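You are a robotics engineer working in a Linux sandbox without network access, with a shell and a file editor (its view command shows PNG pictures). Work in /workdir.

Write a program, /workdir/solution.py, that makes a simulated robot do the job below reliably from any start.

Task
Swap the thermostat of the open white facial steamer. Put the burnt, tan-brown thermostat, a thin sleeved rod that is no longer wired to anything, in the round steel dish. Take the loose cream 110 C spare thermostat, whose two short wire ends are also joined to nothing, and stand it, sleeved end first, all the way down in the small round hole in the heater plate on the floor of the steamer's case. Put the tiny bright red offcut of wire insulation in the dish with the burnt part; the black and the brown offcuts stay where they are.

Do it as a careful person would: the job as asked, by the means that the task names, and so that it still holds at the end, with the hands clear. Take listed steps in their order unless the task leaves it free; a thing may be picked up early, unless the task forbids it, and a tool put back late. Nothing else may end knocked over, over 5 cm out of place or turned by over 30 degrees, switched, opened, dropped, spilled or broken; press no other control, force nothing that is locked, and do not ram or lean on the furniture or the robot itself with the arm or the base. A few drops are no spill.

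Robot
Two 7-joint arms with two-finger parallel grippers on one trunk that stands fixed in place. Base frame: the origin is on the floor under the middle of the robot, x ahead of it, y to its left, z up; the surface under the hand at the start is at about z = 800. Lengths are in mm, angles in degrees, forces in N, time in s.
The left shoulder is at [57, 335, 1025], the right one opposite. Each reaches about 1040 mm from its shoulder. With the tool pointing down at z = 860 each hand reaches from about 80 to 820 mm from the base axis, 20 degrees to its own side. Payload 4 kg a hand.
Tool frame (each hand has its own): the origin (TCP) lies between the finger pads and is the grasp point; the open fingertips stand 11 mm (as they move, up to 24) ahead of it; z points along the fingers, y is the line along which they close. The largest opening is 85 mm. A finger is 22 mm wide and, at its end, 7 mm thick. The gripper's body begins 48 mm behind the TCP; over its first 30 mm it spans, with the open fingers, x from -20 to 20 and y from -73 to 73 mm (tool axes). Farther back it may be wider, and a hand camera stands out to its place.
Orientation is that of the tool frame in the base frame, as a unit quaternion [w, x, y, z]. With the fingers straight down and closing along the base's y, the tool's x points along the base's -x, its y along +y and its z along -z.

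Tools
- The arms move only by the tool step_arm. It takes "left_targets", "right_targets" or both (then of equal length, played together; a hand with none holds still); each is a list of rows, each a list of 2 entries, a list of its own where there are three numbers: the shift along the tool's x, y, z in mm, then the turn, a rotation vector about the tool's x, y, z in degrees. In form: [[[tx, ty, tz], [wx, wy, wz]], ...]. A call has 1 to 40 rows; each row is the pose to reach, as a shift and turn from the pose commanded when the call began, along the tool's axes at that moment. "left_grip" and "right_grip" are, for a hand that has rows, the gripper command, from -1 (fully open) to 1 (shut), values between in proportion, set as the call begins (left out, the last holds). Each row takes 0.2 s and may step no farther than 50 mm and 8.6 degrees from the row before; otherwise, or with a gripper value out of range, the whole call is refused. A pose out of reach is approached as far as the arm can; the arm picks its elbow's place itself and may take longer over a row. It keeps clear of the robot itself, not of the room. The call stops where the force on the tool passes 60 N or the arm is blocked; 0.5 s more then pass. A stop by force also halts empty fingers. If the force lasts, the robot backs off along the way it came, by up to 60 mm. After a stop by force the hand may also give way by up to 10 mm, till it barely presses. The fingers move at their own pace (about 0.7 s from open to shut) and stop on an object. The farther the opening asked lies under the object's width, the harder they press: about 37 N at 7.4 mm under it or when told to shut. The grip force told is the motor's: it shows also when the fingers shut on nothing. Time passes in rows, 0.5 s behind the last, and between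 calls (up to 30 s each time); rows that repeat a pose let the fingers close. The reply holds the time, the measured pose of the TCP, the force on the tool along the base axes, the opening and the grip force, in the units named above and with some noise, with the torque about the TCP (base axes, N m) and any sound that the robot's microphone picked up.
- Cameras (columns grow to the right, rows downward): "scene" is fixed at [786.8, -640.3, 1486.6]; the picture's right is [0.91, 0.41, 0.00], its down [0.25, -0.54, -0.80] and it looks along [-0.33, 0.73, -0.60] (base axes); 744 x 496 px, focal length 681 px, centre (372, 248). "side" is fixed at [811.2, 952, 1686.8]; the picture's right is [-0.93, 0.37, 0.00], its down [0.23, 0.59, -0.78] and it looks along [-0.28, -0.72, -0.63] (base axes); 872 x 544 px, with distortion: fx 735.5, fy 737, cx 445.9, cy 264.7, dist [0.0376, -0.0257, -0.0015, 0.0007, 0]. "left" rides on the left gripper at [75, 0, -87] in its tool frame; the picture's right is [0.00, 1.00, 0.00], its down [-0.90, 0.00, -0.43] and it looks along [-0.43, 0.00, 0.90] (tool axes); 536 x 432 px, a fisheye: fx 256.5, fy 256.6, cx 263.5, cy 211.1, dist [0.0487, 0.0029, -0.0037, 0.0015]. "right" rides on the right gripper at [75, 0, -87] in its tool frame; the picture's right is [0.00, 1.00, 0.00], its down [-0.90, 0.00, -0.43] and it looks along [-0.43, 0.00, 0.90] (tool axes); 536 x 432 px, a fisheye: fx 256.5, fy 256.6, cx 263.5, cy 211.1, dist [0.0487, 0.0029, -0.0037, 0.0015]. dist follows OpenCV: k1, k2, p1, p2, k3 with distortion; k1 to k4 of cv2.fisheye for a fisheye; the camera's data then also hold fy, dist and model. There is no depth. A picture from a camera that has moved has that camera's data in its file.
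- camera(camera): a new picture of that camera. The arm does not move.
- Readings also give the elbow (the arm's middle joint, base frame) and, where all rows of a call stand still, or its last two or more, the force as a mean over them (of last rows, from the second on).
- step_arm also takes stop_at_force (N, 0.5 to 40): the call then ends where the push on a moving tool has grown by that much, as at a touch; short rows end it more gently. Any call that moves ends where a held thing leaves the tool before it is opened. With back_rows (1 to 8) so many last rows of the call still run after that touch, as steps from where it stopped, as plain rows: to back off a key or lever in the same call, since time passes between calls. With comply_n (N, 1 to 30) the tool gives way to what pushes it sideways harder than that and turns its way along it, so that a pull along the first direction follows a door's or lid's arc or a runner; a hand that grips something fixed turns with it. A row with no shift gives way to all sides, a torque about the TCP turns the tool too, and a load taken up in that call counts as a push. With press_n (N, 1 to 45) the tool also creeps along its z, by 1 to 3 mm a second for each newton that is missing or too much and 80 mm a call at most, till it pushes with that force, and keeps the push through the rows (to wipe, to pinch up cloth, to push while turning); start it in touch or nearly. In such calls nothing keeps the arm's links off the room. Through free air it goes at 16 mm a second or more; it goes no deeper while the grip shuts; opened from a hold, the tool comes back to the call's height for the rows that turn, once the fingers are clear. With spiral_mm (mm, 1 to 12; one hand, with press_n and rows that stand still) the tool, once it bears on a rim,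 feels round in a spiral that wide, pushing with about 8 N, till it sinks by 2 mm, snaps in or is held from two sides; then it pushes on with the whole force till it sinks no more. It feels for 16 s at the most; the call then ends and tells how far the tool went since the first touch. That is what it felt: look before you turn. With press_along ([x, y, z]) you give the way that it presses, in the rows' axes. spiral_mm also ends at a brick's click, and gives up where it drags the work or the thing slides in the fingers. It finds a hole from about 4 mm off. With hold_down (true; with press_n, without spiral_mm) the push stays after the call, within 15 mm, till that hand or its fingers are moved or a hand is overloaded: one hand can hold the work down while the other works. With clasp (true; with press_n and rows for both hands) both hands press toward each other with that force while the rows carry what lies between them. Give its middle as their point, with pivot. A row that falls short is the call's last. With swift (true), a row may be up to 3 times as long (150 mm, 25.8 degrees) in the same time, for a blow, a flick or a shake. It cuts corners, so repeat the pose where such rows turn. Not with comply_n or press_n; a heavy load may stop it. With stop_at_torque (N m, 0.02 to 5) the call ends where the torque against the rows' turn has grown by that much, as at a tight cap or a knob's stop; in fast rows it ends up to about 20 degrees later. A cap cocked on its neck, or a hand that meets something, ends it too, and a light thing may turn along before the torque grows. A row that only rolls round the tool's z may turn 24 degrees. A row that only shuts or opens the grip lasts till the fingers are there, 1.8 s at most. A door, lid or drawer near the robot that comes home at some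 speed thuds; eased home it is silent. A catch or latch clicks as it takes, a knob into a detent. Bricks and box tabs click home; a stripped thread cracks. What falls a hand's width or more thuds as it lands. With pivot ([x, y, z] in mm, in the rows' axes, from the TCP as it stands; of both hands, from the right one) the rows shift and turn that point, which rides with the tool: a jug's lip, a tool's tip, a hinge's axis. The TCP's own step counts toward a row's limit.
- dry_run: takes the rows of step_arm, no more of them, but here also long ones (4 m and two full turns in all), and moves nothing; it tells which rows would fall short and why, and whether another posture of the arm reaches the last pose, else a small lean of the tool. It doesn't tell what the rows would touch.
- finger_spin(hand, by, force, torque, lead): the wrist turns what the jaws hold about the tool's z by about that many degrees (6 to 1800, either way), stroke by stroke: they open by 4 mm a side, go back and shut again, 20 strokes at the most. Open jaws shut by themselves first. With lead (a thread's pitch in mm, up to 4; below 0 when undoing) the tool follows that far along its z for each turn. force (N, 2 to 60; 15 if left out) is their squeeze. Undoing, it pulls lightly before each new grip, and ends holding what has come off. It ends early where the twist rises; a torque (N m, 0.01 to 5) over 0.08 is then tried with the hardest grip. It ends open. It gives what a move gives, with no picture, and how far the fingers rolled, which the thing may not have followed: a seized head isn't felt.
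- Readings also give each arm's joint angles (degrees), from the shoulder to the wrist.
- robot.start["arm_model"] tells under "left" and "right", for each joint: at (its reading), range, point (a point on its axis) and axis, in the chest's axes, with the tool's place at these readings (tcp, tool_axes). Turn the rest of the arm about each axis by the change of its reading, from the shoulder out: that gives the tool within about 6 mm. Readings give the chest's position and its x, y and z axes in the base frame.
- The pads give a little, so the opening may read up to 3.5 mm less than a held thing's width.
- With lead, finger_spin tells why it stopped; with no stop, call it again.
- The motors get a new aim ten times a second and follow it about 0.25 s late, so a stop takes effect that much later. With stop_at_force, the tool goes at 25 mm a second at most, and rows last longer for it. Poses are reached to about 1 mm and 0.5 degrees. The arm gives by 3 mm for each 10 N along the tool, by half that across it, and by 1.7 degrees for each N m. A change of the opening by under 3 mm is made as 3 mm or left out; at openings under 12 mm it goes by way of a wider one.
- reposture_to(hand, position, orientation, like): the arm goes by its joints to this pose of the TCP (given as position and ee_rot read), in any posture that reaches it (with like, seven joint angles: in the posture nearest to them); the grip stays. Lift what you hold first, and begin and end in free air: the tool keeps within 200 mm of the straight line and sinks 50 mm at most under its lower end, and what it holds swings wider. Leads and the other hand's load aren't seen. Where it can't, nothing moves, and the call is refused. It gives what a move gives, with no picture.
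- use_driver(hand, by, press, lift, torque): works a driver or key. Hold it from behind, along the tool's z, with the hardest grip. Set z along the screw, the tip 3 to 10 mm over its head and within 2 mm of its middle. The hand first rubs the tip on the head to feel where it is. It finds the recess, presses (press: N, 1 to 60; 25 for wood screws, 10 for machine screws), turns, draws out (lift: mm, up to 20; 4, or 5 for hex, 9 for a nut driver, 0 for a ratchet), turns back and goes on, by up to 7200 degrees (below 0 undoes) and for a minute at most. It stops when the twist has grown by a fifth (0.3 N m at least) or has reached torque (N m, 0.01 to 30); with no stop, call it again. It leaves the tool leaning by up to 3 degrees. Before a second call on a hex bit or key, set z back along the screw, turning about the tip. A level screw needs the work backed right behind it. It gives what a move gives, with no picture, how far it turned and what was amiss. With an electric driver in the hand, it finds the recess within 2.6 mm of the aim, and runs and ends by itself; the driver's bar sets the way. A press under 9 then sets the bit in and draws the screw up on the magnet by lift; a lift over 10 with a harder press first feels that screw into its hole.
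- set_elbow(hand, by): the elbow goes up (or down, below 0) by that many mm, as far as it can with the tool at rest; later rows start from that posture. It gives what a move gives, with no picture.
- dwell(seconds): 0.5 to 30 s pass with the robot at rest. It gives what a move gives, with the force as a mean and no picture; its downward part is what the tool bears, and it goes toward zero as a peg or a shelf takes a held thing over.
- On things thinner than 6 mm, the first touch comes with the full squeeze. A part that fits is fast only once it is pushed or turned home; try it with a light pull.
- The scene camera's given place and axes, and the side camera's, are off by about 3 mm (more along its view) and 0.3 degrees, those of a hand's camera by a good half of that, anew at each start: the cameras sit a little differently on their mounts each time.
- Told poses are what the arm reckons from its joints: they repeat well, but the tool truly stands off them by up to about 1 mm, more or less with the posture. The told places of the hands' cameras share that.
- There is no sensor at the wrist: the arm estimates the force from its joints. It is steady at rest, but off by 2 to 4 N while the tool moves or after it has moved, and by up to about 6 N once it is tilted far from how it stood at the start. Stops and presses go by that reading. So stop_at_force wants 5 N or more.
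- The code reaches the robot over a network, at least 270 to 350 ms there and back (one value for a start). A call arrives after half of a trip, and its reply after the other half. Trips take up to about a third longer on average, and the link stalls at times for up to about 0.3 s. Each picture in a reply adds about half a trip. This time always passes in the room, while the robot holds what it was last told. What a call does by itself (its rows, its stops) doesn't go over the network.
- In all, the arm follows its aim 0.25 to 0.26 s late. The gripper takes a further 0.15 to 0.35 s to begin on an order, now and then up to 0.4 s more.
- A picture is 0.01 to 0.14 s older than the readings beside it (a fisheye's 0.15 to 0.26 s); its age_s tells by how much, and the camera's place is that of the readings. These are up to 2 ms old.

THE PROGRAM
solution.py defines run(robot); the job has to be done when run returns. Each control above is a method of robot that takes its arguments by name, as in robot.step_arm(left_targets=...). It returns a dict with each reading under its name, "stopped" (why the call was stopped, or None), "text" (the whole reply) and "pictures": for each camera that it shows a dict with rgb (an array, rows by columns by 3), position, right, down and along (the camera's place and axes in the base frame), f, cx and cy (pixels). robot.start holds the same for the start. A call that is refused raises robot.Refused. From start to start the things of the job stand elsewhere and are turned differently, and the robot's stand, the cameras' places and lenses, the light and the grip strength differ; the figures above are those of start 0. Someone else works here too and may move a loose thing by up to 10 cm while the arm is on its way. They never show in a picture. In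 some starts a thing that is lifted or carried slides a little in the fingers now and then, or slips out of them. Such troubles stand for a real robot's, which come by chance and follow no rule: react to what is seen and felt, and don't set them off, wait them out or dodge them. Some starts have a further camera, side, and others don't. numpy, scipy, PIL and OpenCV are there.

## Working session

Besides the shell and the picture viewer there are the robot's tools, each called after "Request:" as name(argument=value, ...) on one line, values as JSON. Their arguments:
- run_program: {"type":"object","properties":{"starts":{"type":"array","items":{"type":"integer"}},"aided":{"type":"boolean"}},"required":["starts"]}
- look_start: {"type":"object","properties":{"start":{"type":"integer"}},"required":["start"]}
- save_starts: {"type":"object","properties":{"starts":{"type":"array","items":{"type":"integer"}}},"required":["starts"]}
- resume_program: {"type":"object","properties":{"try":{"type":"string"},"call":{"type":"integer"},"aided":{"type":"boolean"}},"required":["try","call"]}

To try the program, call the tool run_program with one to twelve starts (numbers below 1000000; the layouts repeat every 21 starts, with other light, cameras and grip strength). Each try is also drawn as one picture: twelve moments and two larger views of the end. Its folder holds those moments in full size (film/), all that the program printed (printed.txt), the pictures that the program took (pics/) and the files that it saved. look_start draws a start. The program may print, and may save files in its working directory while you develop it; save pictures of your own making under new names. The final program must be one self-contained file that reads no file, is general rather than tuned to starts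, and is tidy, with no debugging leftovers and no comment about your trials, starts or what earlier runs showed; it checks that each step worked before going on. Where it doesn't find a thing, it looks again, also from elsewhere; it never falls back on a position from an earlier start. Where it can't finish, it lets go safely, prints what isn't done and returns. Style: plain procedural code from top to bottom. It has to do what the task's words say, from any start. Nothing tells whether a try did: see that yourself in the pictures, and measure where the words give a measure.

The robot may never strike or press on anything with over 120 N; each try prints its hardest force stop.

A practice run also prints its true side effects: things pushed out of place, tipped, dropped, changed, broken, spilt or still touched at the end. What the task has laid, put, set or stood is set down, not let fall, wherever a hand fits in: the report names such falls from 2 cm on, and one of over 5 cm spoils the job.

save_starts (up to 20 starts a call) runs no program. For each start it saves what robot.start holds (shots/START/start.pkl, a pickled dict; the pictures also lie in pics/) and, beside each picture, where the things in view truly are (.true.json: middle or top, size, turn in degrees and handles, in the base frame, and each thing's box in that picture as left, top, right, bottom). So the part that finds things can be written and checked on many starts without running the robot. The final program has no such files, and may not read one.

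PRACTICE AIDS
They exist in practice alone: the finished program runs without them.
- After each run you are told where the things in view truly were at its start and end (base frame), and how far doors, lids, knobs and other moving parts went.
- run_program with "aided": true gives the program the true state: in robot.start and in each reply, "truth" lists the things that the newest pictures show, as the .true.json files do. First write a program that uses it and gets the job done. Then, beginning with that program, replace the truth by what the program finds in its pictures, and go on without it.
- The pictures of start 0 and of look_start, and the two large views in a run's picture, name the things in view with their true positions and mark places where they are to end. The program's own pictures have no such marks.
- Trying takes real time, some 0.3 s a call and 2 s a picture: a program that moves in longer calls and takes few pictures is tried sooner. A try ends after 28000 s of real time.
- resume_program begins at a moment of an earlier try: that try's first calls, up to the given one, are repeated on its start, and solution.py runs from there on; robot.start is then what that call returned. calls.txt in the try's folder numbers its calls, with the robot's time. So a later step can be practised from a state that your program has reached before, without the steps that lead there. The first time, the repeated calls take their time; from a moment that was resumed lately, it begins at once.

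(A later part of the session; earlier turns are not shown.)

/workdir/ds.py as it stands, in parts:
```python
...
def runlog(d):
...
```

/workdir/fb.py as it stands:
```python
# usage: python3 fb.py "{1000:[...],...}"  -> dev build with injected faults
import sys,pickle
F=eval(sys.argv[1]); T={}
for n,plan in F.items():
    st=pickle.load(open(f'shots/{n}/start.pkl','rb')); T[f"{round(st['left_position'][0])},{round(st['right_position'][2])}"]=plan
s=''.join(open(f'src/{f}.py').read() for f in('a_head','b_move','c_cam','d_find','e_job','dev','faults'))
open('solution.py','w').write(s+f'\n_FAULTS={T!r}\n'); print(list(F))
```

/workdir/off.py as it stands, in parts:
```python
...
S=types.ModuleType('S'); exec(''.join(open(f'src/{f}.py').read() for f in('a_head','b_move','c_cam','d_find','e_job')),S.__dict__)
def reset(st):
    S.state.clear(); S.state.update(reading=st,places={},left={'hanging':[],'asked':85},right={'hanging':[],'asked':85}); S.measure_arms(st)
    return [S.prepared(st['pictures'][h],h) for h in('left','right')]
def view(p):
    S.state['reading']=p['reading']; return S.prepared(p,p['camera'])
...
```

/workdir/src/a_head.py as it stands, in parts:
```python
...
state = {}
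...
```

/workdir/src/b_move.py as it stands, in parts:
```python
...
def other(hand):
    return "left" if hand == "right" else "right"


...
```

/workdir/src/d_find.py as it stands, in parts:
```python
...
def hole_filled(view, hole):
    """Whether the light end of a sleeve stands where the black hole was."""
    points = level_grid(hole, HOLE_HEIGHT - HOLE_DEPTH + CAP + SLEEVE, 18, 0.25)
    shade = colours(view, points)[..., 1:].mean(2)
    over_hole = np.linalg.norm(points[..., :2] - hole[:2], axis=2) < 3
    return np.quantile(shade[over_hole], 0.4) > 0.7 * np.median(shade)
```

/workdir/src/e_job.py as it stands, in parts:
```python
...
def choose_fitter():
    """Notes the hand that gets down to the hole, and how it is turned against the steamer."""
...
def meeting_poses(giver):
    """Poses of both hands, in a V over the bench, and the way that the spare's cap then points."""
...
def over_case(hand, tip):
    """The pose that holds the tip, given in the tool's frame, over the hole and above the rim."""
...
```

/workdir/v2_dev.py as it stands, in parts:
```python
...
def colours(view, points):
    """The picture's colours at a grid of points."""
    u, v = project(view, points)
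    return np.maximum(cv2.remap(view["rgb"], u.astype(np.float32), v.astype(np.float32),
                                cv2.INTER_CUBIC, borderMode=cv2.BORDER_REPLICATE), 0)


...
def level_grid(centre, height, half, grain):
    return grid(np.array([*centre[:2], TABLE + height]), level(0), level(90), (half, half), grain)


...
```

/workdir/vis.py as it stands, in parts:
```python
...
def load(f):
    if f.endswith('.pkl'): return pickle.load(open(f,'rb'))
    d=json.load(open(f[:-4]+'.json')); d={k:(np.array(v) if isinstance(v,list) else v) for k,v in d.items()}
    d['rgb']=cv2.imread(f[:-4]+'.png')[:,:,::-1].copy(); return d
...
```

```bash
cd /workdir; python3 tr.py runs/020_start439618 runs/020_start95274 runs/020_start328507; grep -h "TRUTH moved red" runs/020_start*/trace.txt | head
```

```text
== runs/020_start439618
SURVEY | f0.76 | f0.81 | f-0.0 | burnt@781,221(-1.0,-0.0) | burnt@778,221(-1.0,-0.0) | pinch left = True | f0.83 | burnt@332,414(-1.0,-0.0) | carry_to_dish left = True | f-0.0 | spare@481,-172(0.0,-1.0) | spare@481,-173(0.0,-1.0) | pinch left = True | pass_spare left right = True | tip[-11.7,1.0,72.6] | tip[-11.7,1.0,72.6] | feel_into_hole right = 30.88 | hole_filled = True | insert_spare right = True | f0.08 | offcut@500,-50(-1.0,-0.0) | offcut@500,-52(-1.0,0.0) | pinch left = True | [64]!travel<carry_to_dish<put_in_dish L[399.6, 220.4, 883.0] o=10.8 Fz=-0.6 ['stopped in row 8 (left hand): the held thing left the tool; the commanded pos | carry_to_dish left = False | f0.78 | offcut@455,182(-0.8,-0.6) | offcut@457,180(-0.8,-0.6) | pinch left = True | f0.77 | offcut@333,371(-0.8,-0.6) | carry_to_dish left = True | f0.83 | burnt@332,414(-1.0,-0.0)
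== runs/020_start95274
SURVEY | f0.77 | f0.88 | f0.1 | burnt@727,218(-1.0,0.0) | burnt@724,218(-1.0,-0.0) | pinch left = True | f0.69 | burnt@323,-21(-1.0,0.0) | carry_to_dish left = True | f0.94 | spare@430,-173(0.0,-1.0) | spare@429,-171(0.0,-1.0) | pinch left = True | pass_spare left right = True | tip[-12.7,1.0,72.4] | tip[-12.9,1.2,72.3] | feel_into_hole right = 33.79 | hole_filled = True | insert_spare right = True | f0.9 | offcut@450,-51(-1.0,0.0) | offcut@451,-51(-1.0,0.0) | pinch right = True | f0.8 | offcut@324,-59(-1.0,-0.0) | carry_to_dish right = True | f0.92 | burnt@325,-21(-1.0,0.0)
== runs/020_start328507
SURVEY | f0.74 | f0.78 | f-0.0 | burnt@780,222(-1.0,0.0) | burnt@778,222(-1.0,0.0) | pinch left = True | f0.83 | burnt@332,415(-1.0,-0.0) | carry_to_dish left = True | f-0.0 | spare@480,-170(0.0,-1.0) | spare@482,-173(-0.0,-1.0) | pinch left = True | pass_spare left right = True | tip[-12.2,-0.3,72.5] | tip[-12.2,-0.3,72.5] | feel_into_hole right = 33.08 | hole_filled = True | insert_spare right = True | f0.07 | offcut@499,-48(-1.0,0.0) | offcut@502,-52(-1.0,0.0) | pinch left = True | f0.69 | offcut@334,371(-1.0,0.0) | carry_to_dish left = True | f0.82 | burnt@332,417(-1.0,0.0)
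```

View /workdir/runs/020_start95274/film.png

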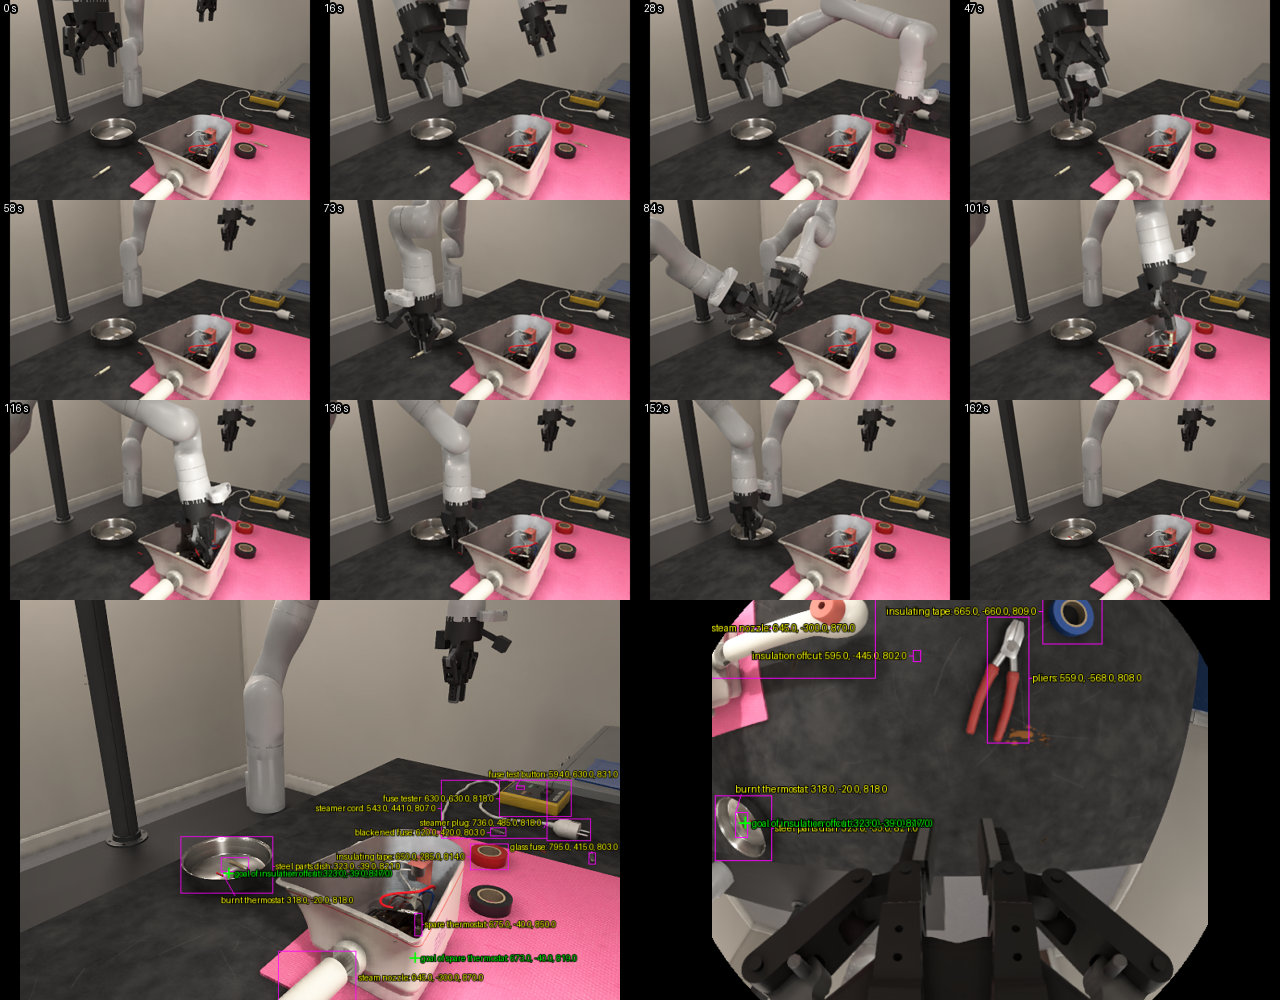

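```bash
cd /workdir && python3 - <<'E'
from PIL import Image
import glob
ims=[]
for d in ('020_start95274','020_start439618'):
    f=sorted(glob.glob(f'runs/{d}/pics/*.png'))[-1]; print(f)
    ims.append(Image.open(f).convert('RGB').crop((118,0,418,260)).resize((600,520),Image.LANCZOS))
o=Image.new('RGB',(1200,520)); [o.paste(i,(600*k,0)) for k,i in enumerate(ims)]; o.save('v/m.png')
E
sed -n '/\[58\]/,/\[68\]/p' runs/020_start439618/trace.txt | cut -c1-260
```

```text
runs/020_start95274/pics/094_right.png
runs/020_start439618/pics/105_left.png
[58] t=134.0 travel<take<put_in_dish L[500.1, -42.2, 883.0] o=30.0 Fz=0.0 
[59] cam#13 left look<take<put_in_dish
    > spot red offcut = ([500.3, -52.1, 803.5],[-1.0, 0.0, 0.0])
[60] t=137.6 move<lower<pinch L[500.6, -52.4, 838.4] o=30.0 Fz=2.2 
[61] t=140.7 move<lower<pinch L[500.3, -51.9, 823.6] o=30.0 Fz=1.8 ['TOUCH']
    > lower left = True
[62] t=142.7 set_jaws<pinch<take L[500.5, -52.3, 824.1] o=16.0 Fz=3.6 
[63] t=144.2 move<lift<pinch L[499.7, -52.3, 882.9] o=16.0 Fz=2.5 
    > pinch left = True
[64] t=146.6 travel<carry_to_dish<put_in_dish L[399.6, 220.4, 883.0] o=10.8 Fz=-0.6 ['stopped in row 8 (left hand): the held thing left the tool; the commanded pose is now the ']
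    > carry_to_dish left = False
[65] t=150.1 travel<look_at<inspect L[294.5, 254.2, 973.5] o=23.6 Fz=0.0 
[66] cam#14 left look<look_at<inspect
    > fit_outline = ([331.8, 391.8, 1.9],0.78)
    > spot red offcut = ([455.2, 181.9, 803.5],[-0.8, -0.6, 0.0])
[67] t=154.1 travel<take<put_in_dish L[450.7, 188.6, 883.4] o=30.4 Fz=-0.3 
[68] cam#15 left look<take<put_in_dish
```

View /workdir/v/m.png

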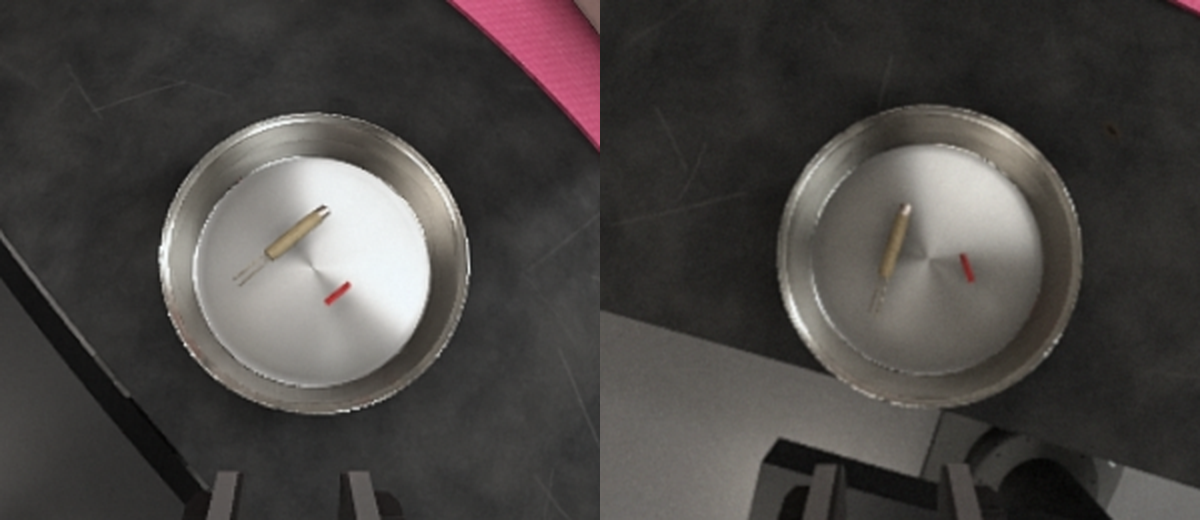

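```bash
cd /workdir && cat off.py ds.py | head -70; for d in runs/020_* runs/016_*; do python3 tr.py $d | tail -1 | tr '|' '\n' | grep -E "@|feel|tip" | sed 's/(.*//; s/feel_into_hole right = /d/' | tr -d '\n'; echo; done
```

```text
from ds import *
import types,time
S=types.ModuleType('S'); exec(''.join(open(f'src/{f}.py').read() for f in('a_head','b_move','c_cam','d_find','e_job')),S.__dict__)
def reset(st):
    S.state.clear(); S.state.update(reading=st,places={},left={'hanging':[],'asked':85},right={'hanging':[],'asked':85}); S.measure_arms(st)
    return [S.prepared(st['pictures'][h],h) for h in('left','right')]
def view(p):
    S.state['reading']=p['reading']; return S.prepared(p,p['camera'])
np.set_printoptions(precision=1,suppress=True,linewidth=200)
from vis import *
import glob,os
def runlog(d):
    L=pickle.load(open(d+'/log.pkl','rb')); fs=sorted(f for f in glob.glob(d+'/pics/*.png') if not os.path.basename(f).startswith('000'))
    out=[]
    assert len(fs)==len(L['log']),(len(fs),len(L['log']))
    for f,e in zip(fs,L['log']):
        p=dict(e['pic']); p={k:(np.array(v) if isinstance(v,list) else v) for k,v in p.items()}
        p['rgb']=cv2.imread(f)[:,:,::-1].copy(); p.update({k:v for k,v in e.items() if k!='pic'}); p['file']=f
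        out.append(p)
    return L['start'],out
 burnt@778,219 burnt@775,219 burnt@331,337 spare@479,-171 spare@480,-171 tip[-14.6,-1.0,71.8]  tip[-14.6,-1.0,71.8]  d35.28  offcut@498,-49 offcut@498,-51 offcut@311,304 burnt@332,336
 burnt@778,223 burnt@776,222 burnt@334,342 spare@481,-170 spare@482,-171 tip[-11.7,0.0,72.6]  tip[-11.7,0.0,72.6]  d28.28  offcut@500,-48 offcut@499,-48 offcut@313,304 burnt@334,342
 burnt@780,222 burnt@778,222 burnt@332,415 spare@480,-170 spare@482,-173 tip[-12.2,-0.3,72.5]  tip[-12.2,-0.3,72.5]  d33.08  offcut@499,-48 offcut@502,-52 offcut@334,371 burnt@332,417
 burnt@781,219 burnt@778,219 burnt@422,110 spare@480,-172 spare@479,-174 tip[-12.5,-0.0,72.4]  tip[-12.7,0.2,72.4]  d31.58  offcut@500,-50 offcut@499,-50 offcut@418,72 burnt@421,111
 burnt@781,221 burnt@778,221 burnt@332,414 spare@481,-172 spare@481,-173 tip[-11.7,1.0,72.6]  tip[-11.7,1.0,72.6]  d30.88  offcut@500,-50 offcut@500,-52 offcut@455,182 offcut@457,180 offcut@333,371 burnt@332,414
 burnt@779,168 burnt@777,168 burnt@364,388 spare@482,-222 spare@479,-223 tip[-9.3,0.7,73.3]  tip[-9.3,1.0,73.3]  d32.18  offcut@502,-99 offcut@499,-101 offcut@359,350 burnt@364,389
 burnt@781,220 burnt@779,220 burnt@407,133 spare@481,-174 spare@482,-175 tip[-12.0,2.5,72.6]  tip[-12.0,2.5,72.6]  d30.38  offcut@501,-52 offcut@502,-50 offcut@410,90 burnt@407,131
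 burnt@779,221 burnt@776,221 burnt@358,49 spare@481,-172 spare@482,-172 tip[-12.7,1.5,72.4]  tip[-12.7,1.5,72.4]  d34.18  offcut@501,-50 offcut@501,-49 offcut@359,12 burnt@360,50
 burnt@780,170 burnt@777,170 burnt@366,387 spare@480,-222 spare@480,-223 tip[-11.3,0.5,72.7]  tip[-11.7,0.5,72.6]  d32.88  offcut@499,-100 offcut@500,-102 offcut@367,344 burnt@365,388
 burnt@780,223 burnt@777,223 burnt@333,417 spare@481,-172 spare@482,-172 tip[-12.7,1.0,72.4]  tip[-12.7,1.0,72.4]  d29.99  offcut@501,-50 offcut@502,-50 offcut@337,372 burnt@333,418
 burnt@780,218 burnt@778,218 burnt@408,125 spare@482,-171 spare@478,-173 tip[-11.5,-0.7,72.7]  tip[-11.7,-0.5,72.6]  d33.59  offcut@500,-48 offcut@499,-49 offcut@405,91 burnt@406,129
 burnt@727,218 burnt@724,218 burnt@323,-21 spare@430,-173 spare@429,-171 tip[-12.7,1.0,72.4]  tip[-12.9,1.2,72.3]  d33.79  offcut@450,-51 offcut@451,-51 offcut@324,-59 burnt@325,-21
 burnt@732,220 burnt@727,220 burnt@339,389 spare@432,-173 spare@432,-173 spare@431,-173 spare@432,-174 spare@430,-173 tip[-11.0,1.5,72.8]  tip[-11.3,1.8,72.7]  d33.88  offcut@452,-51 offcut@451,-51 offcut@332,347 burnt@340,390
 burnt@780,170 burnt@778,171 burnt@361,159 spare@480,-222 spare@480,-224 tip[-12.2,-0.0,72.5]  tip[-12.5,0.0,72.4]  d32.78  offcut@499,-100 offcut@499,-101 offcut@360,118 burnt@360,158
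 burnt@776,221 burnt@775,221 burnt@333,344 spare@480,-171 spare@481,-172 tip[-12.5,-0.5,72.4]  tip[-12.7,-0.3,72.4]  d33.48  offcut@499,-49 offcut@499,-51 offcut@310,305 burnt@331,343
 burnt@777,223 burnt@775,222 burnt@328,38 spare@481,-169 spare@481,-171 tip[-11.7,-1.5,72.6]  tip[-11.5,-1.5,72.7]  d35.08  offcut@500,-46 offcut@498,-48 offcut@327,-4 burnt@329,40
 burnt@731,171 burnt@728,172 burnt@338,156 spare@427,-222 spare@431,-223 tip[-14.9,0.5,71.8]  tip[-15.1,0.8,71.7]  d32.79  offcut@447,-101 offcut@449,-102 offcut@334,112 burnt@334,153
 burnt@779,223 burnt@774,222 burnt@328,415 spare@481,-172 spare@481,-172 spare@481,-172 spare@481,-171 spare@481,-171 spare@481,-172 spare@481,-172 spare@481,-171 spare@481,-172 spare@481,-172
 burnt@782,220 burnt@777,220 burnt@408,132 spare@480,-173 spare@481,-174 tip[-11.7,0.5,72.6]  tip[-12.0,0.5,72.6]  d31.28  offcut@499,-51 offcut@500,-51 offcut@406,88 burnt@408,131
 burnt@780,221 burnt@776,221 burnt@355,282 spare@480,-174 spare@480,-172 tip[-14.4,2.5,71.9]  tip[-14.6,2.5,71.8]  d35.48  offcut@500,-52 offcut@502,-52 offcut@361,241 burnt@357,282
```

```bash
cd /workdir && cat > t12.py <<'E'
from off import *
import re,sys
tiles=[]
for d in sorted(glob.glob('runs/020_*')+glob.glob('runs/016_*')+glob.glob('runs/014_*')+glob.glob('runs/019_*')):
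    try: st,P=runlog(d)
    except Exception as e: print(d,'skip'); continue
    reset(st)
    holes=re.findall(r'find_hole = \[(.*?)\]',open(d+'/trace.txt').read())
    if not holes: continue
    hole=np.array(eval(holes[-1]))
    out=[]
    for p in P:
        if 'insert_spare' in p['who']:
            v=view(p)
            pts=S.level_grid(hole,S.HOLE_HEIGHT-S.HOLE_DEPTH+S.CAP+S.SLEEVE,18,0.25)
            c=S.colours(v,pts); sh=c[...,1:].mean(2); m=np.linalg.norm(pts[...,:2]-hole[:2],axis=2)<3
            r=np.quantile(sh[m],0.4)/np.median(sh)
            out.append(('sight' if 'sight' in p['who'] else 'AFTER')+f' {r:.2f}')
            if 'sight' not in p['who']: tiles.append(np.clip(c[::-1,::-1],0,255).astype(np.uint8))
    print(d,out)
n=10; tiles+= [tiles[0]*0]*(-len(tiles)%n)
cv2.imwrite('v/m.png',np.vstack([np.hstack(tiles[i:i+n]) for i in range(0,len(tiles),n)])[:,:,::-1])
E
python3 t12.py
```

```text
runs/014_start11 ['sight 0.04', 'sight 0.01', 'AFTER 1.95']
runs/014_start12 ['sight 0.08', 'sight 0.03', 'AFTER 2.62']
runs/014_start13 ['sight 0.06', 'sight 0.01', 'AFTER 2.52']
runs/014_start14 ['sight 0.05', 'sight 0.02', 'AFTER 2.13']
runs/014_start15 ['sight 0.02', 'sight 0.08', 'AFTER 2.88']
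runs/014_start16 ['sight 0.05', 'sight 0.04', 'sight 0.08', 'sight 0.04', 'AFTER 2.39']
runs/014_start17 ['sight 0.03', 'sight 0.01', 'AFTER 2.41']
runs/014_start18 ['sight 0.09', 'sight 0.05', 'AFTER 2.84']
runs/016_start121 ['sight 0.04', 'sight 0.05', 'AFTER 2.11']
runs/016_start19 ['sight 0.03', 'sight 0.03', 'AFTER 2.56']
runs/016_start20 ['sight 0.06', 'sight 0.04', 'AFTER 2.66']
runs/016_start222 ['sight 0.05', 'sight 0.01', 'AFTER 2.91']
runs/016_start323 ['sight 0.03', 'sight 0.04', 'AFTER 2.64']
runs/016_start525 ['sight 0.08', 'sight 0.02', 'AFTER 2.35']
runs/016_start626 ['sight 0.06', 'sight 0.01', 'AFTER 3.16']
runs/019_start1005 ['AFTER 3.81']
runs/019_start1006 ['AFTER 2.81']
runs/019_start1018 ['AFTER 0.96', 'AFTER 2.89']
runs/020_start106385 ['sight 0.02', 'sight 0.01', 'AFTER 2.37']
runs/020_start217496 ['sight 0.04', 'sight 0.03', 'AFTER 2.52']
runs/020_start328507 ['sight 0.05', 'sight 0.04', 'AFTER 2.41']
runs/020_start40117 ['sight 0.08', 'sight 0.04', 'AFTER 2.57']
runs/020_start439618 ['sight 0.04', 'sight 0.04', 'AFTER 3.60']
runs/020_start52230 ['sight 0.08', 'sight 0.02', 'AFTER 2.83']
runs/020_start540729 ['sight 0.09', 'sight 0.05', 'AFTER 2.23']
runs/020_start63841 ['sight 0.04', 'sight 0.01', 'AFTER 2.74']
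runs/020_start651830 ['sight 0.05', 'sight 0.03', 'AFTER 2.31']
runs/020_start77452 ['sight 0.09', 'sight 0.04', 'AFTER 3.18']
runs/020_start81963 ['sight 0.04', 'sight 0.02', 'AFTER 3.00']
runs/020_start95274 ['sight 0.06', 'sight 0.04', 'AFTER 2.75']
```

View /workdir/v/m.png

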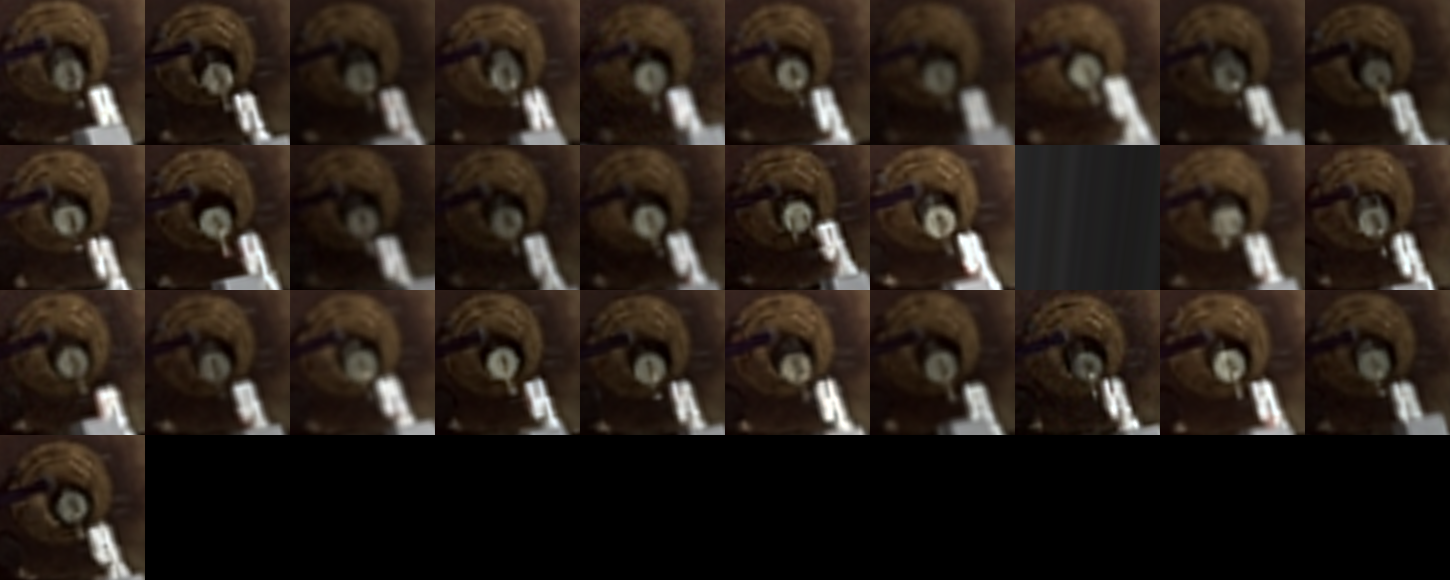

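```bash
cd /workdir && sed -i 's/0.4) > 0.7 \* np.median(shade)/0.4) > 1.3 * np.median(shade)/' src/d_find.py && cat > t13.py <<'E'
from off import *
st=pickle.load(open('shots/0/start.pkl','rb')); reset(st)
S.state['dish']=np.array([350.,300])
for yaw in (-45,-20,0,20,45):
    print('yaw',yaw)
    for dx in (-150,-100,-50,0,25,50,75,100):
        row=''
        for dy in (-150,-100,-50,0,50,100,150):
            S.state['steamer']=np.array([695+dx,-57+dy,yaw])
            try:
                S.choose_fitter(); h=S.state['fitter']; g=S.other(h)
                S.state[g]['along']=np.array([1.,0,0]); 
                give,take,down=S.meeting_poses(g)
                tip=S.FINGERTIP*S.UP+S.PROTRUSION*(take[1].T@down)
                S.over_case(h,tip); row+=f' {h[0]}{S.state["fit_turn"]:4d}'
            except S.Unfinished as e: row+='  '+str(e)[9:13].ljust(4)
        print(f'{dx:5d}',row)
E
python3 t13.py
```

```text
yaw -45
 -150  r  10 r  10 r  10 r  10 r  10 l  10 l  10
 -100  r  10 r  10 r  10 r  10 r  10 l  10 l  10
  -50  r  10 r  10 r  10 r  10 r  10 l  10 l  10
    0  r  10 r  10 r  10 r  10 l  10 l  10 l  10
   25  r  10 r  10 r  10 r  25  each l  10 l  10
   50  r  10 r  10 r  25  each  each  each l  10
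   75  r  25 r  40  each  each  each  each  each
  100   each  each  each  each  each  each  each
yaw -20
 -150  r  10 r  10 r  10 r  10 l  10 l  10 l  10
 -100  r  10 r  10 r  10 r  10 l  10 l  10 l  10
  -50  r  10 r  10 r  10 r  10 l  10 l  10 l  10
    0  r  10 r  10 r  10 r  10 l  10 l  10 l  10
   25  r  10 r  10 r  10 r  10 l  -5 l  10 l  10
   50  r  10 r  10 r  10  each  each  each l  10
   75  r  10 r  25  each  each  each  each  each
  100   each  each  each  each  each  each  each
yaw 0
 -150  r  10 r  10 r  10 r  10 l  10 l  10 l  10
 -100  r  10 r  10 r  10 r  10 l  10 l  10 l  10
  -50  r  10 r  10 r  10 r  10 l  10 l  10 l  10
    0  r  10 r  10 r  10 r  10 l  10 l  10 l  10
   25  r  10 r  10 r  10 r  10 l  -5 l  10 l  10
   50  r  10 r  10 r  10  each  each l  -5 l  10
   75  r  10 r  10  each  each  each  each  each
  100   each  each  each  each  each  each  each
yaw 20
 -150  r  10 r  10 r  10 r  10 l  10 l  10 l  10
 -100  r  10 r  10 r  10 r  10 l  10 l  10 l  10
  -50  r  10 r  10 r  10 r  10 l  10 l  10 l  10
    0  r  10 r  10 r  10 r  10 l  10 l  10 l  10
   25  r  10 r  10 r  10 r  10 r  10 l  10 l  10
   50  r  10 r  10 r  10 r  10  each l -20 l  10
   75  r  10 r  10  each  each  each  each l -20
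  100   each  each  each  each  each  each  each
yaw 45
 -150  r  10 r  10 r  10 r  10 l  10 l  10 l  10
 -100  r  10 r  10 r  10 r  10 l  10 l  10 l  10
  -50  r  10 r  10 r  10 r  10 l  10 l  10 l  10
    0  r  10 r  10 r  10 r  10 r  10 l  10 l  10
   25  r  10 r  10 r  10 r  10 r  10 l  -5 l  10
   50  r  10 r  10 r  10 r  -5  each l -20 l  -5
   75  r  10 r  10 r  -5  each  each  each  each
  100  r -20  each  each  each  each  each  each
```

```bash
cd /workdir && python3 fb.py "{1003:[('slip','travel<carry_to_dish','b',0.3),('slip','travel<carry_to_dish','o',0.5)],1004:[('knock',-1,24)],1006:[('move','take','b','b',(-70,70),60)],1007:[('move','take','s','s',(-30,-90),-100)],1008:[('slip','travel<carry_to_dish','b',0.8),('slip','travel<carry_to_dish','o',0.8)],1010:[('slip','travel<insert_spare','s',0.05)]}"
```

```text
[1003, 1004, 1006, 1007, 1008, 1010]
```

Request:
run_program(starts=[1003,1004,1006,1007,1008,1010], aided=true)

```text
start 1003: the program ran to its end; ended at 106 s after 66 calls; force stops 0; side effects: burnt thermostat was let fall 4 cm into its place; picture: runs/021_start1003/film.png
truly, at the start (base frame, mm): burnt thermostat middle [719.0, 220.0, 809.0], turned -90.0 degrees; steel parts dish middle [332.0, 370.0, 821.0], turned -137.0 degrees; spare thermostat middle [430.0, -181.0, 804.0], turned 0.0 degrees; heater hole top [673.0, -40.0, 819.0], turned -90.0 degrees; heat knob middle [545.0, -74.0, 889.0], turned to 35.0 degrees (shut -35.0, open 35.0); steamer power switch middle [542.0, -19.0, 884.0], turned to -25.0 degrees (shut -25.0, open 25.0); steamer cord middle [543.0, 441.0, 807.0]; arm set screw middle [641.0, -92.0, 886.0], turned to 0.0 degrees (shut 0.0, open 540.0); white switch lead middle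 [605.0, 13.0, 900.0]; insulating tape middle [650.0, 285.0, 814.0], turned 50.0 degrees; wired thermostat middle [596.0, -82.0, 844.0], turned 177.0 degrees; thermostat lead middle [614.0, -54.0, 861.0]; blackened fuse middle [620.0, 420.0, 803.0], turned -11.0 degrees; red wire splice middle [655.0, -48.0, 882.0], turned 106.0 degrees; red wire middle [646.0, -10.0, 884.0]; thermostat lead middle [599.0, -30.0, 842.0]
truly, at the end (base frame, mm): burnt thermostat middle [603.0, 263.0, 818.0], turned -86.0 degrees; steel parts dish middle [332.0, 370.0, 821.0], turned -137.0 degrees; spare thermostat middle [430.0, -181.0, 804.0], turned 0.0 degrees; heater hole top [673.0, -40.0, 819.0], turned -90.0 degrees; insulation offcut middle [450.0, -50.0, 802.0], turned -90.0 degrees; steamer cord middle [543.0, 441.0, 807.0]; pliers middle [559.0, -568.0, 808.0], turned -15.0 degrees; fuse test button middle [594.0, 630.0, 831.0], slid to -0.0 (shut 0.0, open 2.0); insulation offcut middle [595.0, -445.0, 802.0], turned 110.0 degrees; blackened fuse middle [620.0, 420.0, 803.0], turned -11.0 degrees; fuse tester middle [630.0, 630.0, 818.0], turned -90.0 degrees; steam nozzle middle [645.0, -300.0, 870.0], turned to -0.0 degrees (shut 0.0, open 90.0); insulating tape middle [665.0, -660.0, 809.0], turned -20.0 degrees; steamer plug middle [736.0, 485.0, 818.0], turned -90.0 degrees; insulating tape middle [650.0, 285.0, 814.0], turned 50.0 degrees; insulation offcut middle [715.0, 390.0, 802.0], turned 75.0 degrees
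truly, parts that move: heat knob turns from -35 (shut) to 35 (open) degrees: 35 at the start, 35 to 35 on the way, 35 at the end; steamer power switch turns from -25 (shut) to 25 (open) degrees: -25 at the start, -25 to -25 on the way, -25 at the end; arm set screw turns from 0 (shut) to 540 (open) degrees: 0 at the start, 0 to 0 on the way, 0 at the end; steam nozzle turns from 0 (shut) to 90 (open) degrees: -0 at the start, -0 to -0 on the way, -0 at the end; rear strap screw turns from 0 (shut) to 540 (open) degrees: 0 at the start, 0 to 0 on the way, 0 at the end; fuse test button slides from 0 (shut) to 2 (open) mm: -0 at the start, -0 to -0 on the way, -0 at the end; outlet breaker turns from -25 (shut) to 25 (open) degrees: 25 at the start, 25 to 25 on the way, 25 at the end
Stopped: the burnt thermostat could not be picked up. Not done: put the burnt thermostat in the dish; stand the spare in the hole; put the red offcut in the dish; see that the burnt thermostat is still in the dish.

start 1004: the program ran to its end; ended at 168 s after 79 calls; force stops 0; side effects: none; picture: runs/021_start1004/film.png
truly, at the start (base frame, mm): burnt thermostat middle [769.0, 220.0, 809.0], turned -90.0 degrees; steel parts dish middle [353.0, 261.0, 821.0], turned -73.0 degrees; spare thermostat middle [480.0, -181.0, 804.0], turned 0.0 degrees; heater hole top [723.0, -40.0, 819.0], turned -90.0 degrees; insulation offcut middle [500.0, -50.0, 802.0], turned -90.0 degrees; heat knob middle [595.0, -74.0, 889.0], turned to 35.0 degrees (shut -35.0, open 35.0); steamer power switch middle [592.0, -19.0, 884.0], turned to -25.0 degrees (shut -25.0, open 25.0); wired thermostat middle [646.0, -82.0, 844.0], turned 177.0 degrees; arm set screw middle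 [691.0, -92.0, 886.0], turned to 0.0 degrees (shut 0.0, open 540.0); thermostat lead middle [664.0, -54.0, 861.0]; white switch lead middle [655.0, 13.0, 900.0]; thermostat lead middle [649.0, -30.0, 842.0]; red wire splice middle [705.0, -48.0, 882.0], turned 106.0 degrees; steam nozzle middle [695.0, -300.0, 870.0], turned to -0.0 degrees (shut 0.0, open 90.0); facial steamer middle [695.0, -58.0, 875.0], turned -90.0 degrees; brown wire splice middle [669.0, -35.0, 842.0], turned 16.0 degrees
truly, at the end (base frame, mm): burnt thermostat middle [348.0, 279.0, 818.0], turned -90.0 degrees; steel parts dish middle [353.0, 261.0, 821.0], turned -73.0 degrees; spare thermostat middle [724.0, -39.0, 850.0], turned 10.0 degrees; heater hole top [723.0, -40.0, 819.0], turned -90.0 degrees; insulation offcut middle [353.0, 239.0, 816.0], turned -90.0 degrees; steamer cord middle [593.0, 441.0, 807.0]; pliers middle [609.0, -568.0, 808.0], turned -15.0 degrees; fuse test button middle [644.0, 630.0, 831.0], slid to -0.0 (shut 0.0, open 2.0); insulation offcut middle [645.0, -445.0, 802.0], turned 110.0 degrees; blackened fuse middle [670.0, 420.0, 803.0], turned -11.0 degrees; fuse tester middle [680.0, 630.0, 818.0], turned -90.0 degrees; steam nozzle middle [695.0, -300.0, 870.0], turned to 0.0 degrees (shut 0.0, open 90.0); insulating tape middle [715.0, -660.0, 809.0], turned -20.0 degrees; steamer plug middle [786.0, 485.0, 818.0], turned -90.0 degrees; insulating tape middle [700.0, 285.0, 814.0], turned 50.0 degrees; insulation offcut middle [765.0, 390.0, 802.0], turned 75.0 degrees
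truly, parts that move: heat knob turns from -35 (shut) to 35 (open) degrees: 35 at the start, 35 to 35 on the way, 35 at the end; steamer power switch turns from -25 (shut) to 25 (open) degrees: -25 at the start, -25 to -25 on the way, -25 at the end; arm set screw turns from 0 (shut) to 540 (open) degrees: 0 at the start, 0 to 0 on the way, 0 at the end; steam nozzle turns from 0 (shut) to 90 (open) degrees: -0 at the start, -0 to -0 on the way, 0 at the end; rear strap screw turns from 0 (shut) to 540 (open) degrees: 0 at the start, 0 to 0 on the way, 0 at the end; nose plate screw turns from 0 (shut) to 540 (open) degrees: 0 at the start, 0 to 0 on the way, 0 at the end; fuse test button slides from 0 (shut) to 2 (open) mm: -0 at the start, -0 to -0 on the way, -0 at the end
The burnt thermostat and the red offcut lie in the dish; the spare stands in the hole.

start 1006: the program ran to its end; ended at 110 s after 58 calls; force stops 0; side effects: none; picture: runs/021_start1006/film.png
truly, at the start (base frame, mm): burnt thermostat middle [769.0, 170.0, 809.0], turned -90.0 degrees; steel parts dish middle [360.0, 138.0, 821.0], turned 162.0 degrees; spare thermostat middle [480.0, -231.0, 804.0], turned 0.0 degrees; insulation offcut middle [500.0, -100.0, 802.0], turned -90.0 degrees; heat knob middle [595.0, -124.0, 889.0], turned to 35.0 degrees (shut -35.0, open 35.0); steamer power switch middle [592.0, -69.0, 884.0], turned to -25.0 degrees (shut -25.0, open 25.0); white switch lead middle [655.0, -37.0, 900.0]; wired thermostat middle [646.0, -132.0, 844.0], turned 177.0 degrees; thermostat lead middle [664.0, -104.0, 861.0]; steamer cord middle [593.0, 391.0, 807.0]; red wire splice middle [705.0, -98.0, 882.0], turned 106.0 degrees;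 white lamp lead middle [669.0, -24.0, 881.0]; insulating tape middle [700.0, 235.0, 814.0], turned 50.0 degrees; red wire middle [696.0, -60.0, 884.0]; facial steamer middle [695.0, -107.0, 875.0], turned -90.0 degrees; brown wire middle [669.0, -45.0, 851.0]
truly, at the end (base frame, mm): burnt thermostat middle [708.0, 235.0, 827.0], turned -30.0 degrees; steel parts dish middle [360.0, 138.0, 821.0], turned 162.0 degrees; spare thermostat middle [480.0, -231.0, 804.0], turned 0.0 degrees; insulation offcut middle [500.0, -100.0, 802.0], turned -90.0 degrees; fuse test button middle [644.0, 580.0, 831.0], slid to -0.0 (shut 0.0, open 2.0); steamer cord middle [593.0, 391.0, 807.0]; pliers middle [609.0, -618.0, 808.0], turned -15.0 degrees; insulation offcut middle [645.0, -495.0, 802.0], turned 110.0 degrees; steam nozzle middle [695.0, -350.0, 870.0], turned to -0.0 degrees (shut 0.0, open 90.0); fuse tester middle [680.0, 580.0, 818.0], turned -90.0 degrees; blackened fuse middle [670.0, 370.0, 803.0], turned -11.0 degrees; steamer plug middle [786.0, 435.0, 818.0], turned -90.0 degrees; insulating tape middle [715.0, -710.0, 809.0], turned -20.0 degrees; insulation offcut middle [765.0, 340.0, 802.0], turned 75.0 degrees; insulating tape middle [700.0, 235.0, 814.0], turned 50.0 degrees; heat knob middle [595.0, -124.0, 889.0], turned to 35.0 degrees (shut -35.0, open 35.0)
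truly, parts that move: heat knob turns from -35 (shut) to 35 (open) degrees: 35 at the start, 35 to 35 on the way, 35 at the end; steamer power switch turns from -25 (shut) to 25 (open) degrees: -25 at the start, -25 to -25 on the way, -25 at the end; steam nozzle turns from 0 (shut) to 90 (open) degrees: -0 at the start, -0 to -0 on the way, -0 at the end; arm set screw turns from 0 (shut) to 540 (open) degrees: 0 at the start, 0 to 0 on the way, 0 at the end; fuse test button slides from 0 (shut) to 2 (open) mm: -0 at the start, -0 to -0 on the way, -0 at the end; front strap screw turns from 0 (shut) to 540 (open) degrees: 0 at the start, 0 to 0 on the way, 0 at the end; rear strap screw turns from 0 (shut) to 540 (open) degrees: 0 at the start, 0 to 0 on the way, 0 at the end; breaker test button slides from 0 (shut) to 2 (open) mm: -0 at the start, -0 to -0 on the way, -0 at the end
Stopped: the burnt thermostat is not to be seen. Not done: put the burnt thermostat in the dish; stand the spare in the hole; put the red offcut in the dish; see that the burnt thermostat is still in the dish.

start 1007: the program ran to its end; ended at 227 s after 104 calls; force stops 0; side effects: none; picture: runs/021_start1007/film.png
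truly, at the start (base frame, mm): burnt thermostat middle [769.0, 220.0, 809.0], turned -90.0 degrees; steel parts dish middle [322.0, 322.0, 821.0], turned 2.0 degrees; spare thermostat middle [480.0, -181.0, 804.0], turned 0.0 degrees; heater hole top [723.0, -40.0, 819.0], turned -90.0 degrees; insulation offcut middle [500.0, -50.0, 802.0], turned -90.0 degrees; heat knob middle [595.0, -74.0, 889.0], turned to 35.0 degrees (shut -35.0, open 35.0); steamer power switch middle [592.0, -19.0, 884.0], turned to -25.0 degrees (shut -25.0, open 25.0); wired thermostat middle [646.0, -82.0, 844.0], turned 177.0 degrees; arm set screw middle [691.0, -91.0, 886.0], turned to 0.0 degrees (shut 0.0, open 540.0); front strap screw middle [671.0, -98.0, 860.0], turned to 0.0 degrees (shut 0.0, open 540.0); white switch lead middle [655.0, 13.0, 900.0]; thermostat lead middle [664.0, -54.0, 861.0]; thermostat lead middle [649.0, -30.0, 842.0]; red wire splice middle [705.0, -48.0, 882.0], turned 106.0 degrees; steam nozzle middle [695.0, -300.0, 870.0], turned to -0.0 degrees (shut 0.0, open 90.0); facial steamer middle [695.0, -57.0, 875.0], turned -90.0 degrees
truly, at the end (base frame, mm): burnt thermostat middle [325.0, 343.0, 818.0], turned -119.0 degrees; steel parts dish middle [322.0, 322.0, 821.0], turned 2.0 degrees; spare thermostat middle [723.0, -39.0, 850.0], turned 10.0 degrees; heater hole top [723.0, -40.0, 819.0], turned -90.0 degrees; insulation offcut middle [312.0, 304.0, 816.0], turned -90.0 degrees; steamer cord middle [593.0, 441.0, 807.0]; pliers middle [609.0, -568.0, 808.0], turned -15.0 degrees; fuse test button middle [644.0, 630.0, 831.0], slid to -0.0 (shut 0.0, open 2.0); insulation offcut middle [645.0, -445.0, 802.0], turned 110.0 degrees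; blackened fuse middle [670.0, 420.0, 803.0], turned -11.0 degrees; fuse tester middle [680.0, 630.0, 818.0], turned -90.0 degrees; steam nozzle middle [695.0, -299.0, 870.0], turned to 0.0 degrees (shut 0.0, open 90.0); insulating tape middle [715.0, -660.0, 809.0], turned -20.0 degrees; steamer plug middle [786.0, 485.0, 818.0], turned -90.0 degrees; insulating tape middle [700.0, 285.0, 814.0], turned 50.0 degrees
truly, parts that move: heat knob turns from -35 (shut) to 35 (open) degrees: 35 at the start, 35 to 35 on the way, 35 at the end; steamer power switch turns from -25 (shut) to 25 (open) degrees: -25 at the start, -25 to -25 on the way, -25 at the end; arm set screw turns from 0 (shut) to 540 (open) degrees: 0 at the start, 0 to 0 on the way, 0 at the end; front strap screw turns from 0 (shut) to 540 (open) degrees: 0 at the start, 0 to 0 on the way, 0 at the end; steam nozzle turns from 0 (shut) to 90 (open) degrees: -0 at the start, -0 to -0 on the way, 0 at the end; rear strap screw turns from 0 (shut) to 540 (open) degrees: 0 at the start, 0 to 0 on the way, 0 at the end; nose plate screw turns from 0 (shut) to 540 (open) degrees: 0 at the start, 0 to 0 on the way, 0 at the end; fuse test button slides from 0 (shut) to 2 (open) mm: -0 at the start, -0 to -0 on the way, -0 at the end
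The burnt thermostat and the red offcut lie in the dish; the spare stands in the hole.

start 1008: the program ran to its end; ended at 157 s after 70 calls; force stops 0; side effects: burnt thermostat was let fall 4 cm into its place; insulation offcut was let fall 3 cm into its place; picture: runs/021_start1008/film.png
truly, at the start (base frame, mm): burnt thermostat middle [769.0, 220.0, 809.0], turned -90.0 degrees; steel parts dish middle [405.0, 110.0, 821.0], turned -123.0 degrees; spare thermostat middle [480.0, -181.0, 804.0], turned 0.0 degrees; heater hole top [723.0, -40.0, 819.0], turned -90.0 degrees; insulation offcut middle [500.0, -50.0, 802.0], turned -90.0 degrees; heat knob middle [595.0, -74.0, 889.0], turned to 35.0 degrees (shut -35.0, open 35.0); steamer power switch middle [592.0, -19.0, 884.0], turned to -25.0 degrees (shut -25.0, open 25.0); white switch lead middle [655.0, 13.0, 900.0]; wired thermostat middle [646.0, -82.0, 844.0], turned 177.0 degrees; thermostat lead middle [664.0, -54.0, 861.0]; red wire splice middle [705.0, -48.0, 882.0], turned 106.0 degrees; thermostat lead middle [649.0, -30.0, 842.0]; steam nozzle middle [695.0, -300.0, 870.0], turned to -0.0 degrees (shut 0.0, open 90.0); red wire middle [696.0, -10.0, 884.0]; white lamp lead middle [669.0, 26.0, 881.0]; facial steamer middle [695.0, -58.0, 875.0], turned -90.0 degrees
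truly, at the end (base frame, mm): burnt thermostat middle [434.0, 129.0, 818.0], turned 57.0 degrees; steel parts dish middle [405.0, 110.0, 821.0], turned -123.0 degrees; spare thermostat middle [724.0, -40.0, 850.0], turned 10.0 degrees; heater hole top [723.0, -40.0, 819.0], turned -90.0 degrees; insulation offcut middle [399.0, 60.0, 816.0], turned -118.0 degrees; steamer cord middle [593.0, 441.0, 807.0]; pliers middle [609.0, -568.0, 808.0], turned -15.0 degrees; fuse test button middle [644.0, 630.0, 831.0], slid to -0.0 (shut 0.0, open 2.0); insulation offcut middle [645.0, -445.0, 802.0], turned 110.0 degrees; blackened fuse middle [670.0, 420.0, 803.0], turned -11.0 degrees; fuse tester middle [680.0, 630.0, 818.0], turned -90.0 degrees; steam nozzle middle [695.0, -300.0, 870.0], turned to 0.0 degrees (shut 0.0, open 90.0); insulating tape middle [715.0, -660.0, 809.0], turned -20.0 degrees; steamer plug middle [786.0, 485.0, 818.0], turned -90.0 degrees; insulating tape middle [700.0, 285.0, 814.0], turned 50.0 degrees; insulation offcut middle [765.0, 390.0, 802.0], turned 75.0 degrees
truly, parts that move: heat knob turns from -35 (shut) to 35 (open) degrees: 35 at the start, 35 to 35 on the way, 35 at the end; steamer power switch turns from -25 (shut) to 25 (open) degrees: -25 at the start, -25 to -25 on the way, -25 at the end; steam nozzle turns from 0 (shut) to 90 (open) degrees: -0 at the start, -0 to -0 on the way, 0 at the end; arm set screw turns from 0 (shut) to 540 (open) degrees: 0 at the start, 0 to 0 on the way, 0 at the end; rear strap screw turns from 0 (shut) to 540 (open) degrees: 0 at the start, 0 to 0 on the way, 0 at the end; nose plate screw turns from 0 (shut) to 540 (open) degrees: 0 at the start, 0 to 0 on the way, 0 at the end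; fuse test button slides from 0 (shut) to 2 (open) mm: -0 at the start, -0 to -0 on the way, -0 at the end
The burnt thermostat and the red offcut lie in the dish; the spare stands in the hole.

start 1010: the program ran to its end; ended at 217 s after 103 calls; force stops 0; side effects: none; picture: runs/021_start1010/film.png
truly, at the start (base frame, mm): burnt thermostat middle [769.0, 220.0, 809.0], turned -90.0 degrees; steel parts dish middle [408.0, 319.0, 821.0], turned 15.0 degrees; spare thermostat middle [480.0, -181.0, 804.0], turned 0.0 degrees; insulation offcut middle [500.0, -50.0, 802.0], turned -90.0 degrees; heat knob middle [595.0, -74.0, 889.0], turned to 35.0 degrees (shut -35.0, open 35.0); steamer power switch middle [592.0, -19.0, 884.0], turned to -25.0 degrees (shut -25.0, open 25.0); wired thermostat middle [646.0, -82.0, 844.0], turned 177.0 degrees; arm set screw middle [691.0, -92.0, 886.0], turned to 0.0 degrees (shut 0.0, open 540.0); thermostat lead middle [664.0, -54.0, 861.0]; white switch lead middle [655.0, 13.0, 900.0]; steamer cord middle [593.0, 441.0, 807.0]; insulating tape middle [700.0, 285.0, 814.0], turned 50.0 degrees; thermostat lead middle [649.0, -30.0, 842.0]; steam nozzle middle [695.0, -300.0, 870.0], turned to -0.0 degrees (shut 0.0, open 90.0); red wire splice middle [705.0, -48.0, 882.0], turned 106.0 degrees; facial steamer middle [695.0, -58.0, 875.0], turned -90.0 degrees
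truly, at the end (base frame, mm): burnt thermostat middle [401.0, 337.0, 818.0], turned -90.0 degrees; steel parts dish middle [408.0, 319.0, 821.0], turned 15.0 degrees; spare thermostat middle [724.0, -40.0, 850.0], turned -170.0 degrees; heater hole top [723.0, -40.0, 819.0], turned -90.0 degrees; insulation offcut middle [406.0, 298.0, 816.0], turned -90.0 degrees; steamer cord middle [593.0, 441.0, 807.0]; pliers middle [609.0, -568.0, 808.0], turned -15.0 degrees; fuse test button middle [644.0, 630.0, 831.0], slid to -0.0 (shut 0.0, open 2.0); insulation offcut middle [645.0, -445.0, 802.0], turned 110.0 degrees; blackened fuse middle [670.0, 420.0, 803.0], turned -11.0 degrees; fuse tester middle [680.0, 630.0, 818.0], turned -90.0 degrees; steam nozzle middle [694.0, -300.0, 870.0], turned to 0.0 degrees (shut 0.0, open 90.0); insulating tape middle [715.0, -660.0, 809.0], turned -20.0 degrees; steamer plug middle [786.0, 485.0, 818.0], turned -90.0 degrees; insulating tape middle [700.0, 285.0, 814.0], turned 50.0 degrees
truly, parts that move: heat knob turns from -35 (shut) to 35 (open) degrees: 35 at the start, 35 to 35 on the way, 35 at the end; steamer power switch turns from -25 (shut) to 25 (open) degrees: -25 at the start, -25 to -25 on the way, -25 at the end; arm set screw turns from 0 (shut) to 540 (open) degrees: 0 at the start, 0 to 0 on the way, 0 at the end; steam nozzle turns from 0 (shut) to 90 (open) degrees: -0 at the start, -0 to -0 on the way, 0 at the end; front strap screw turns from 0 (shut) to 540 (open) degrees: 0 at the start, 0 to 0 on the way, 0 at the end; rear strap screw turns from 0 (shut) to 540 (open) degrees: 0 at the start, 0 to 0 on the way, 0 at the end; nose plate screw turns from 0 (shut) to 540 (open) degrees: 0 at the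 start, 0 to 0 on the way, 0 at the end; fuse test button slides from 0 (shut) to 2 (open) mm: -0 at the start, -0 to -0 on the way, -0 at the end
The burnt thermostat and the red offcut lie in the dish; the spare stands in the hole.
```

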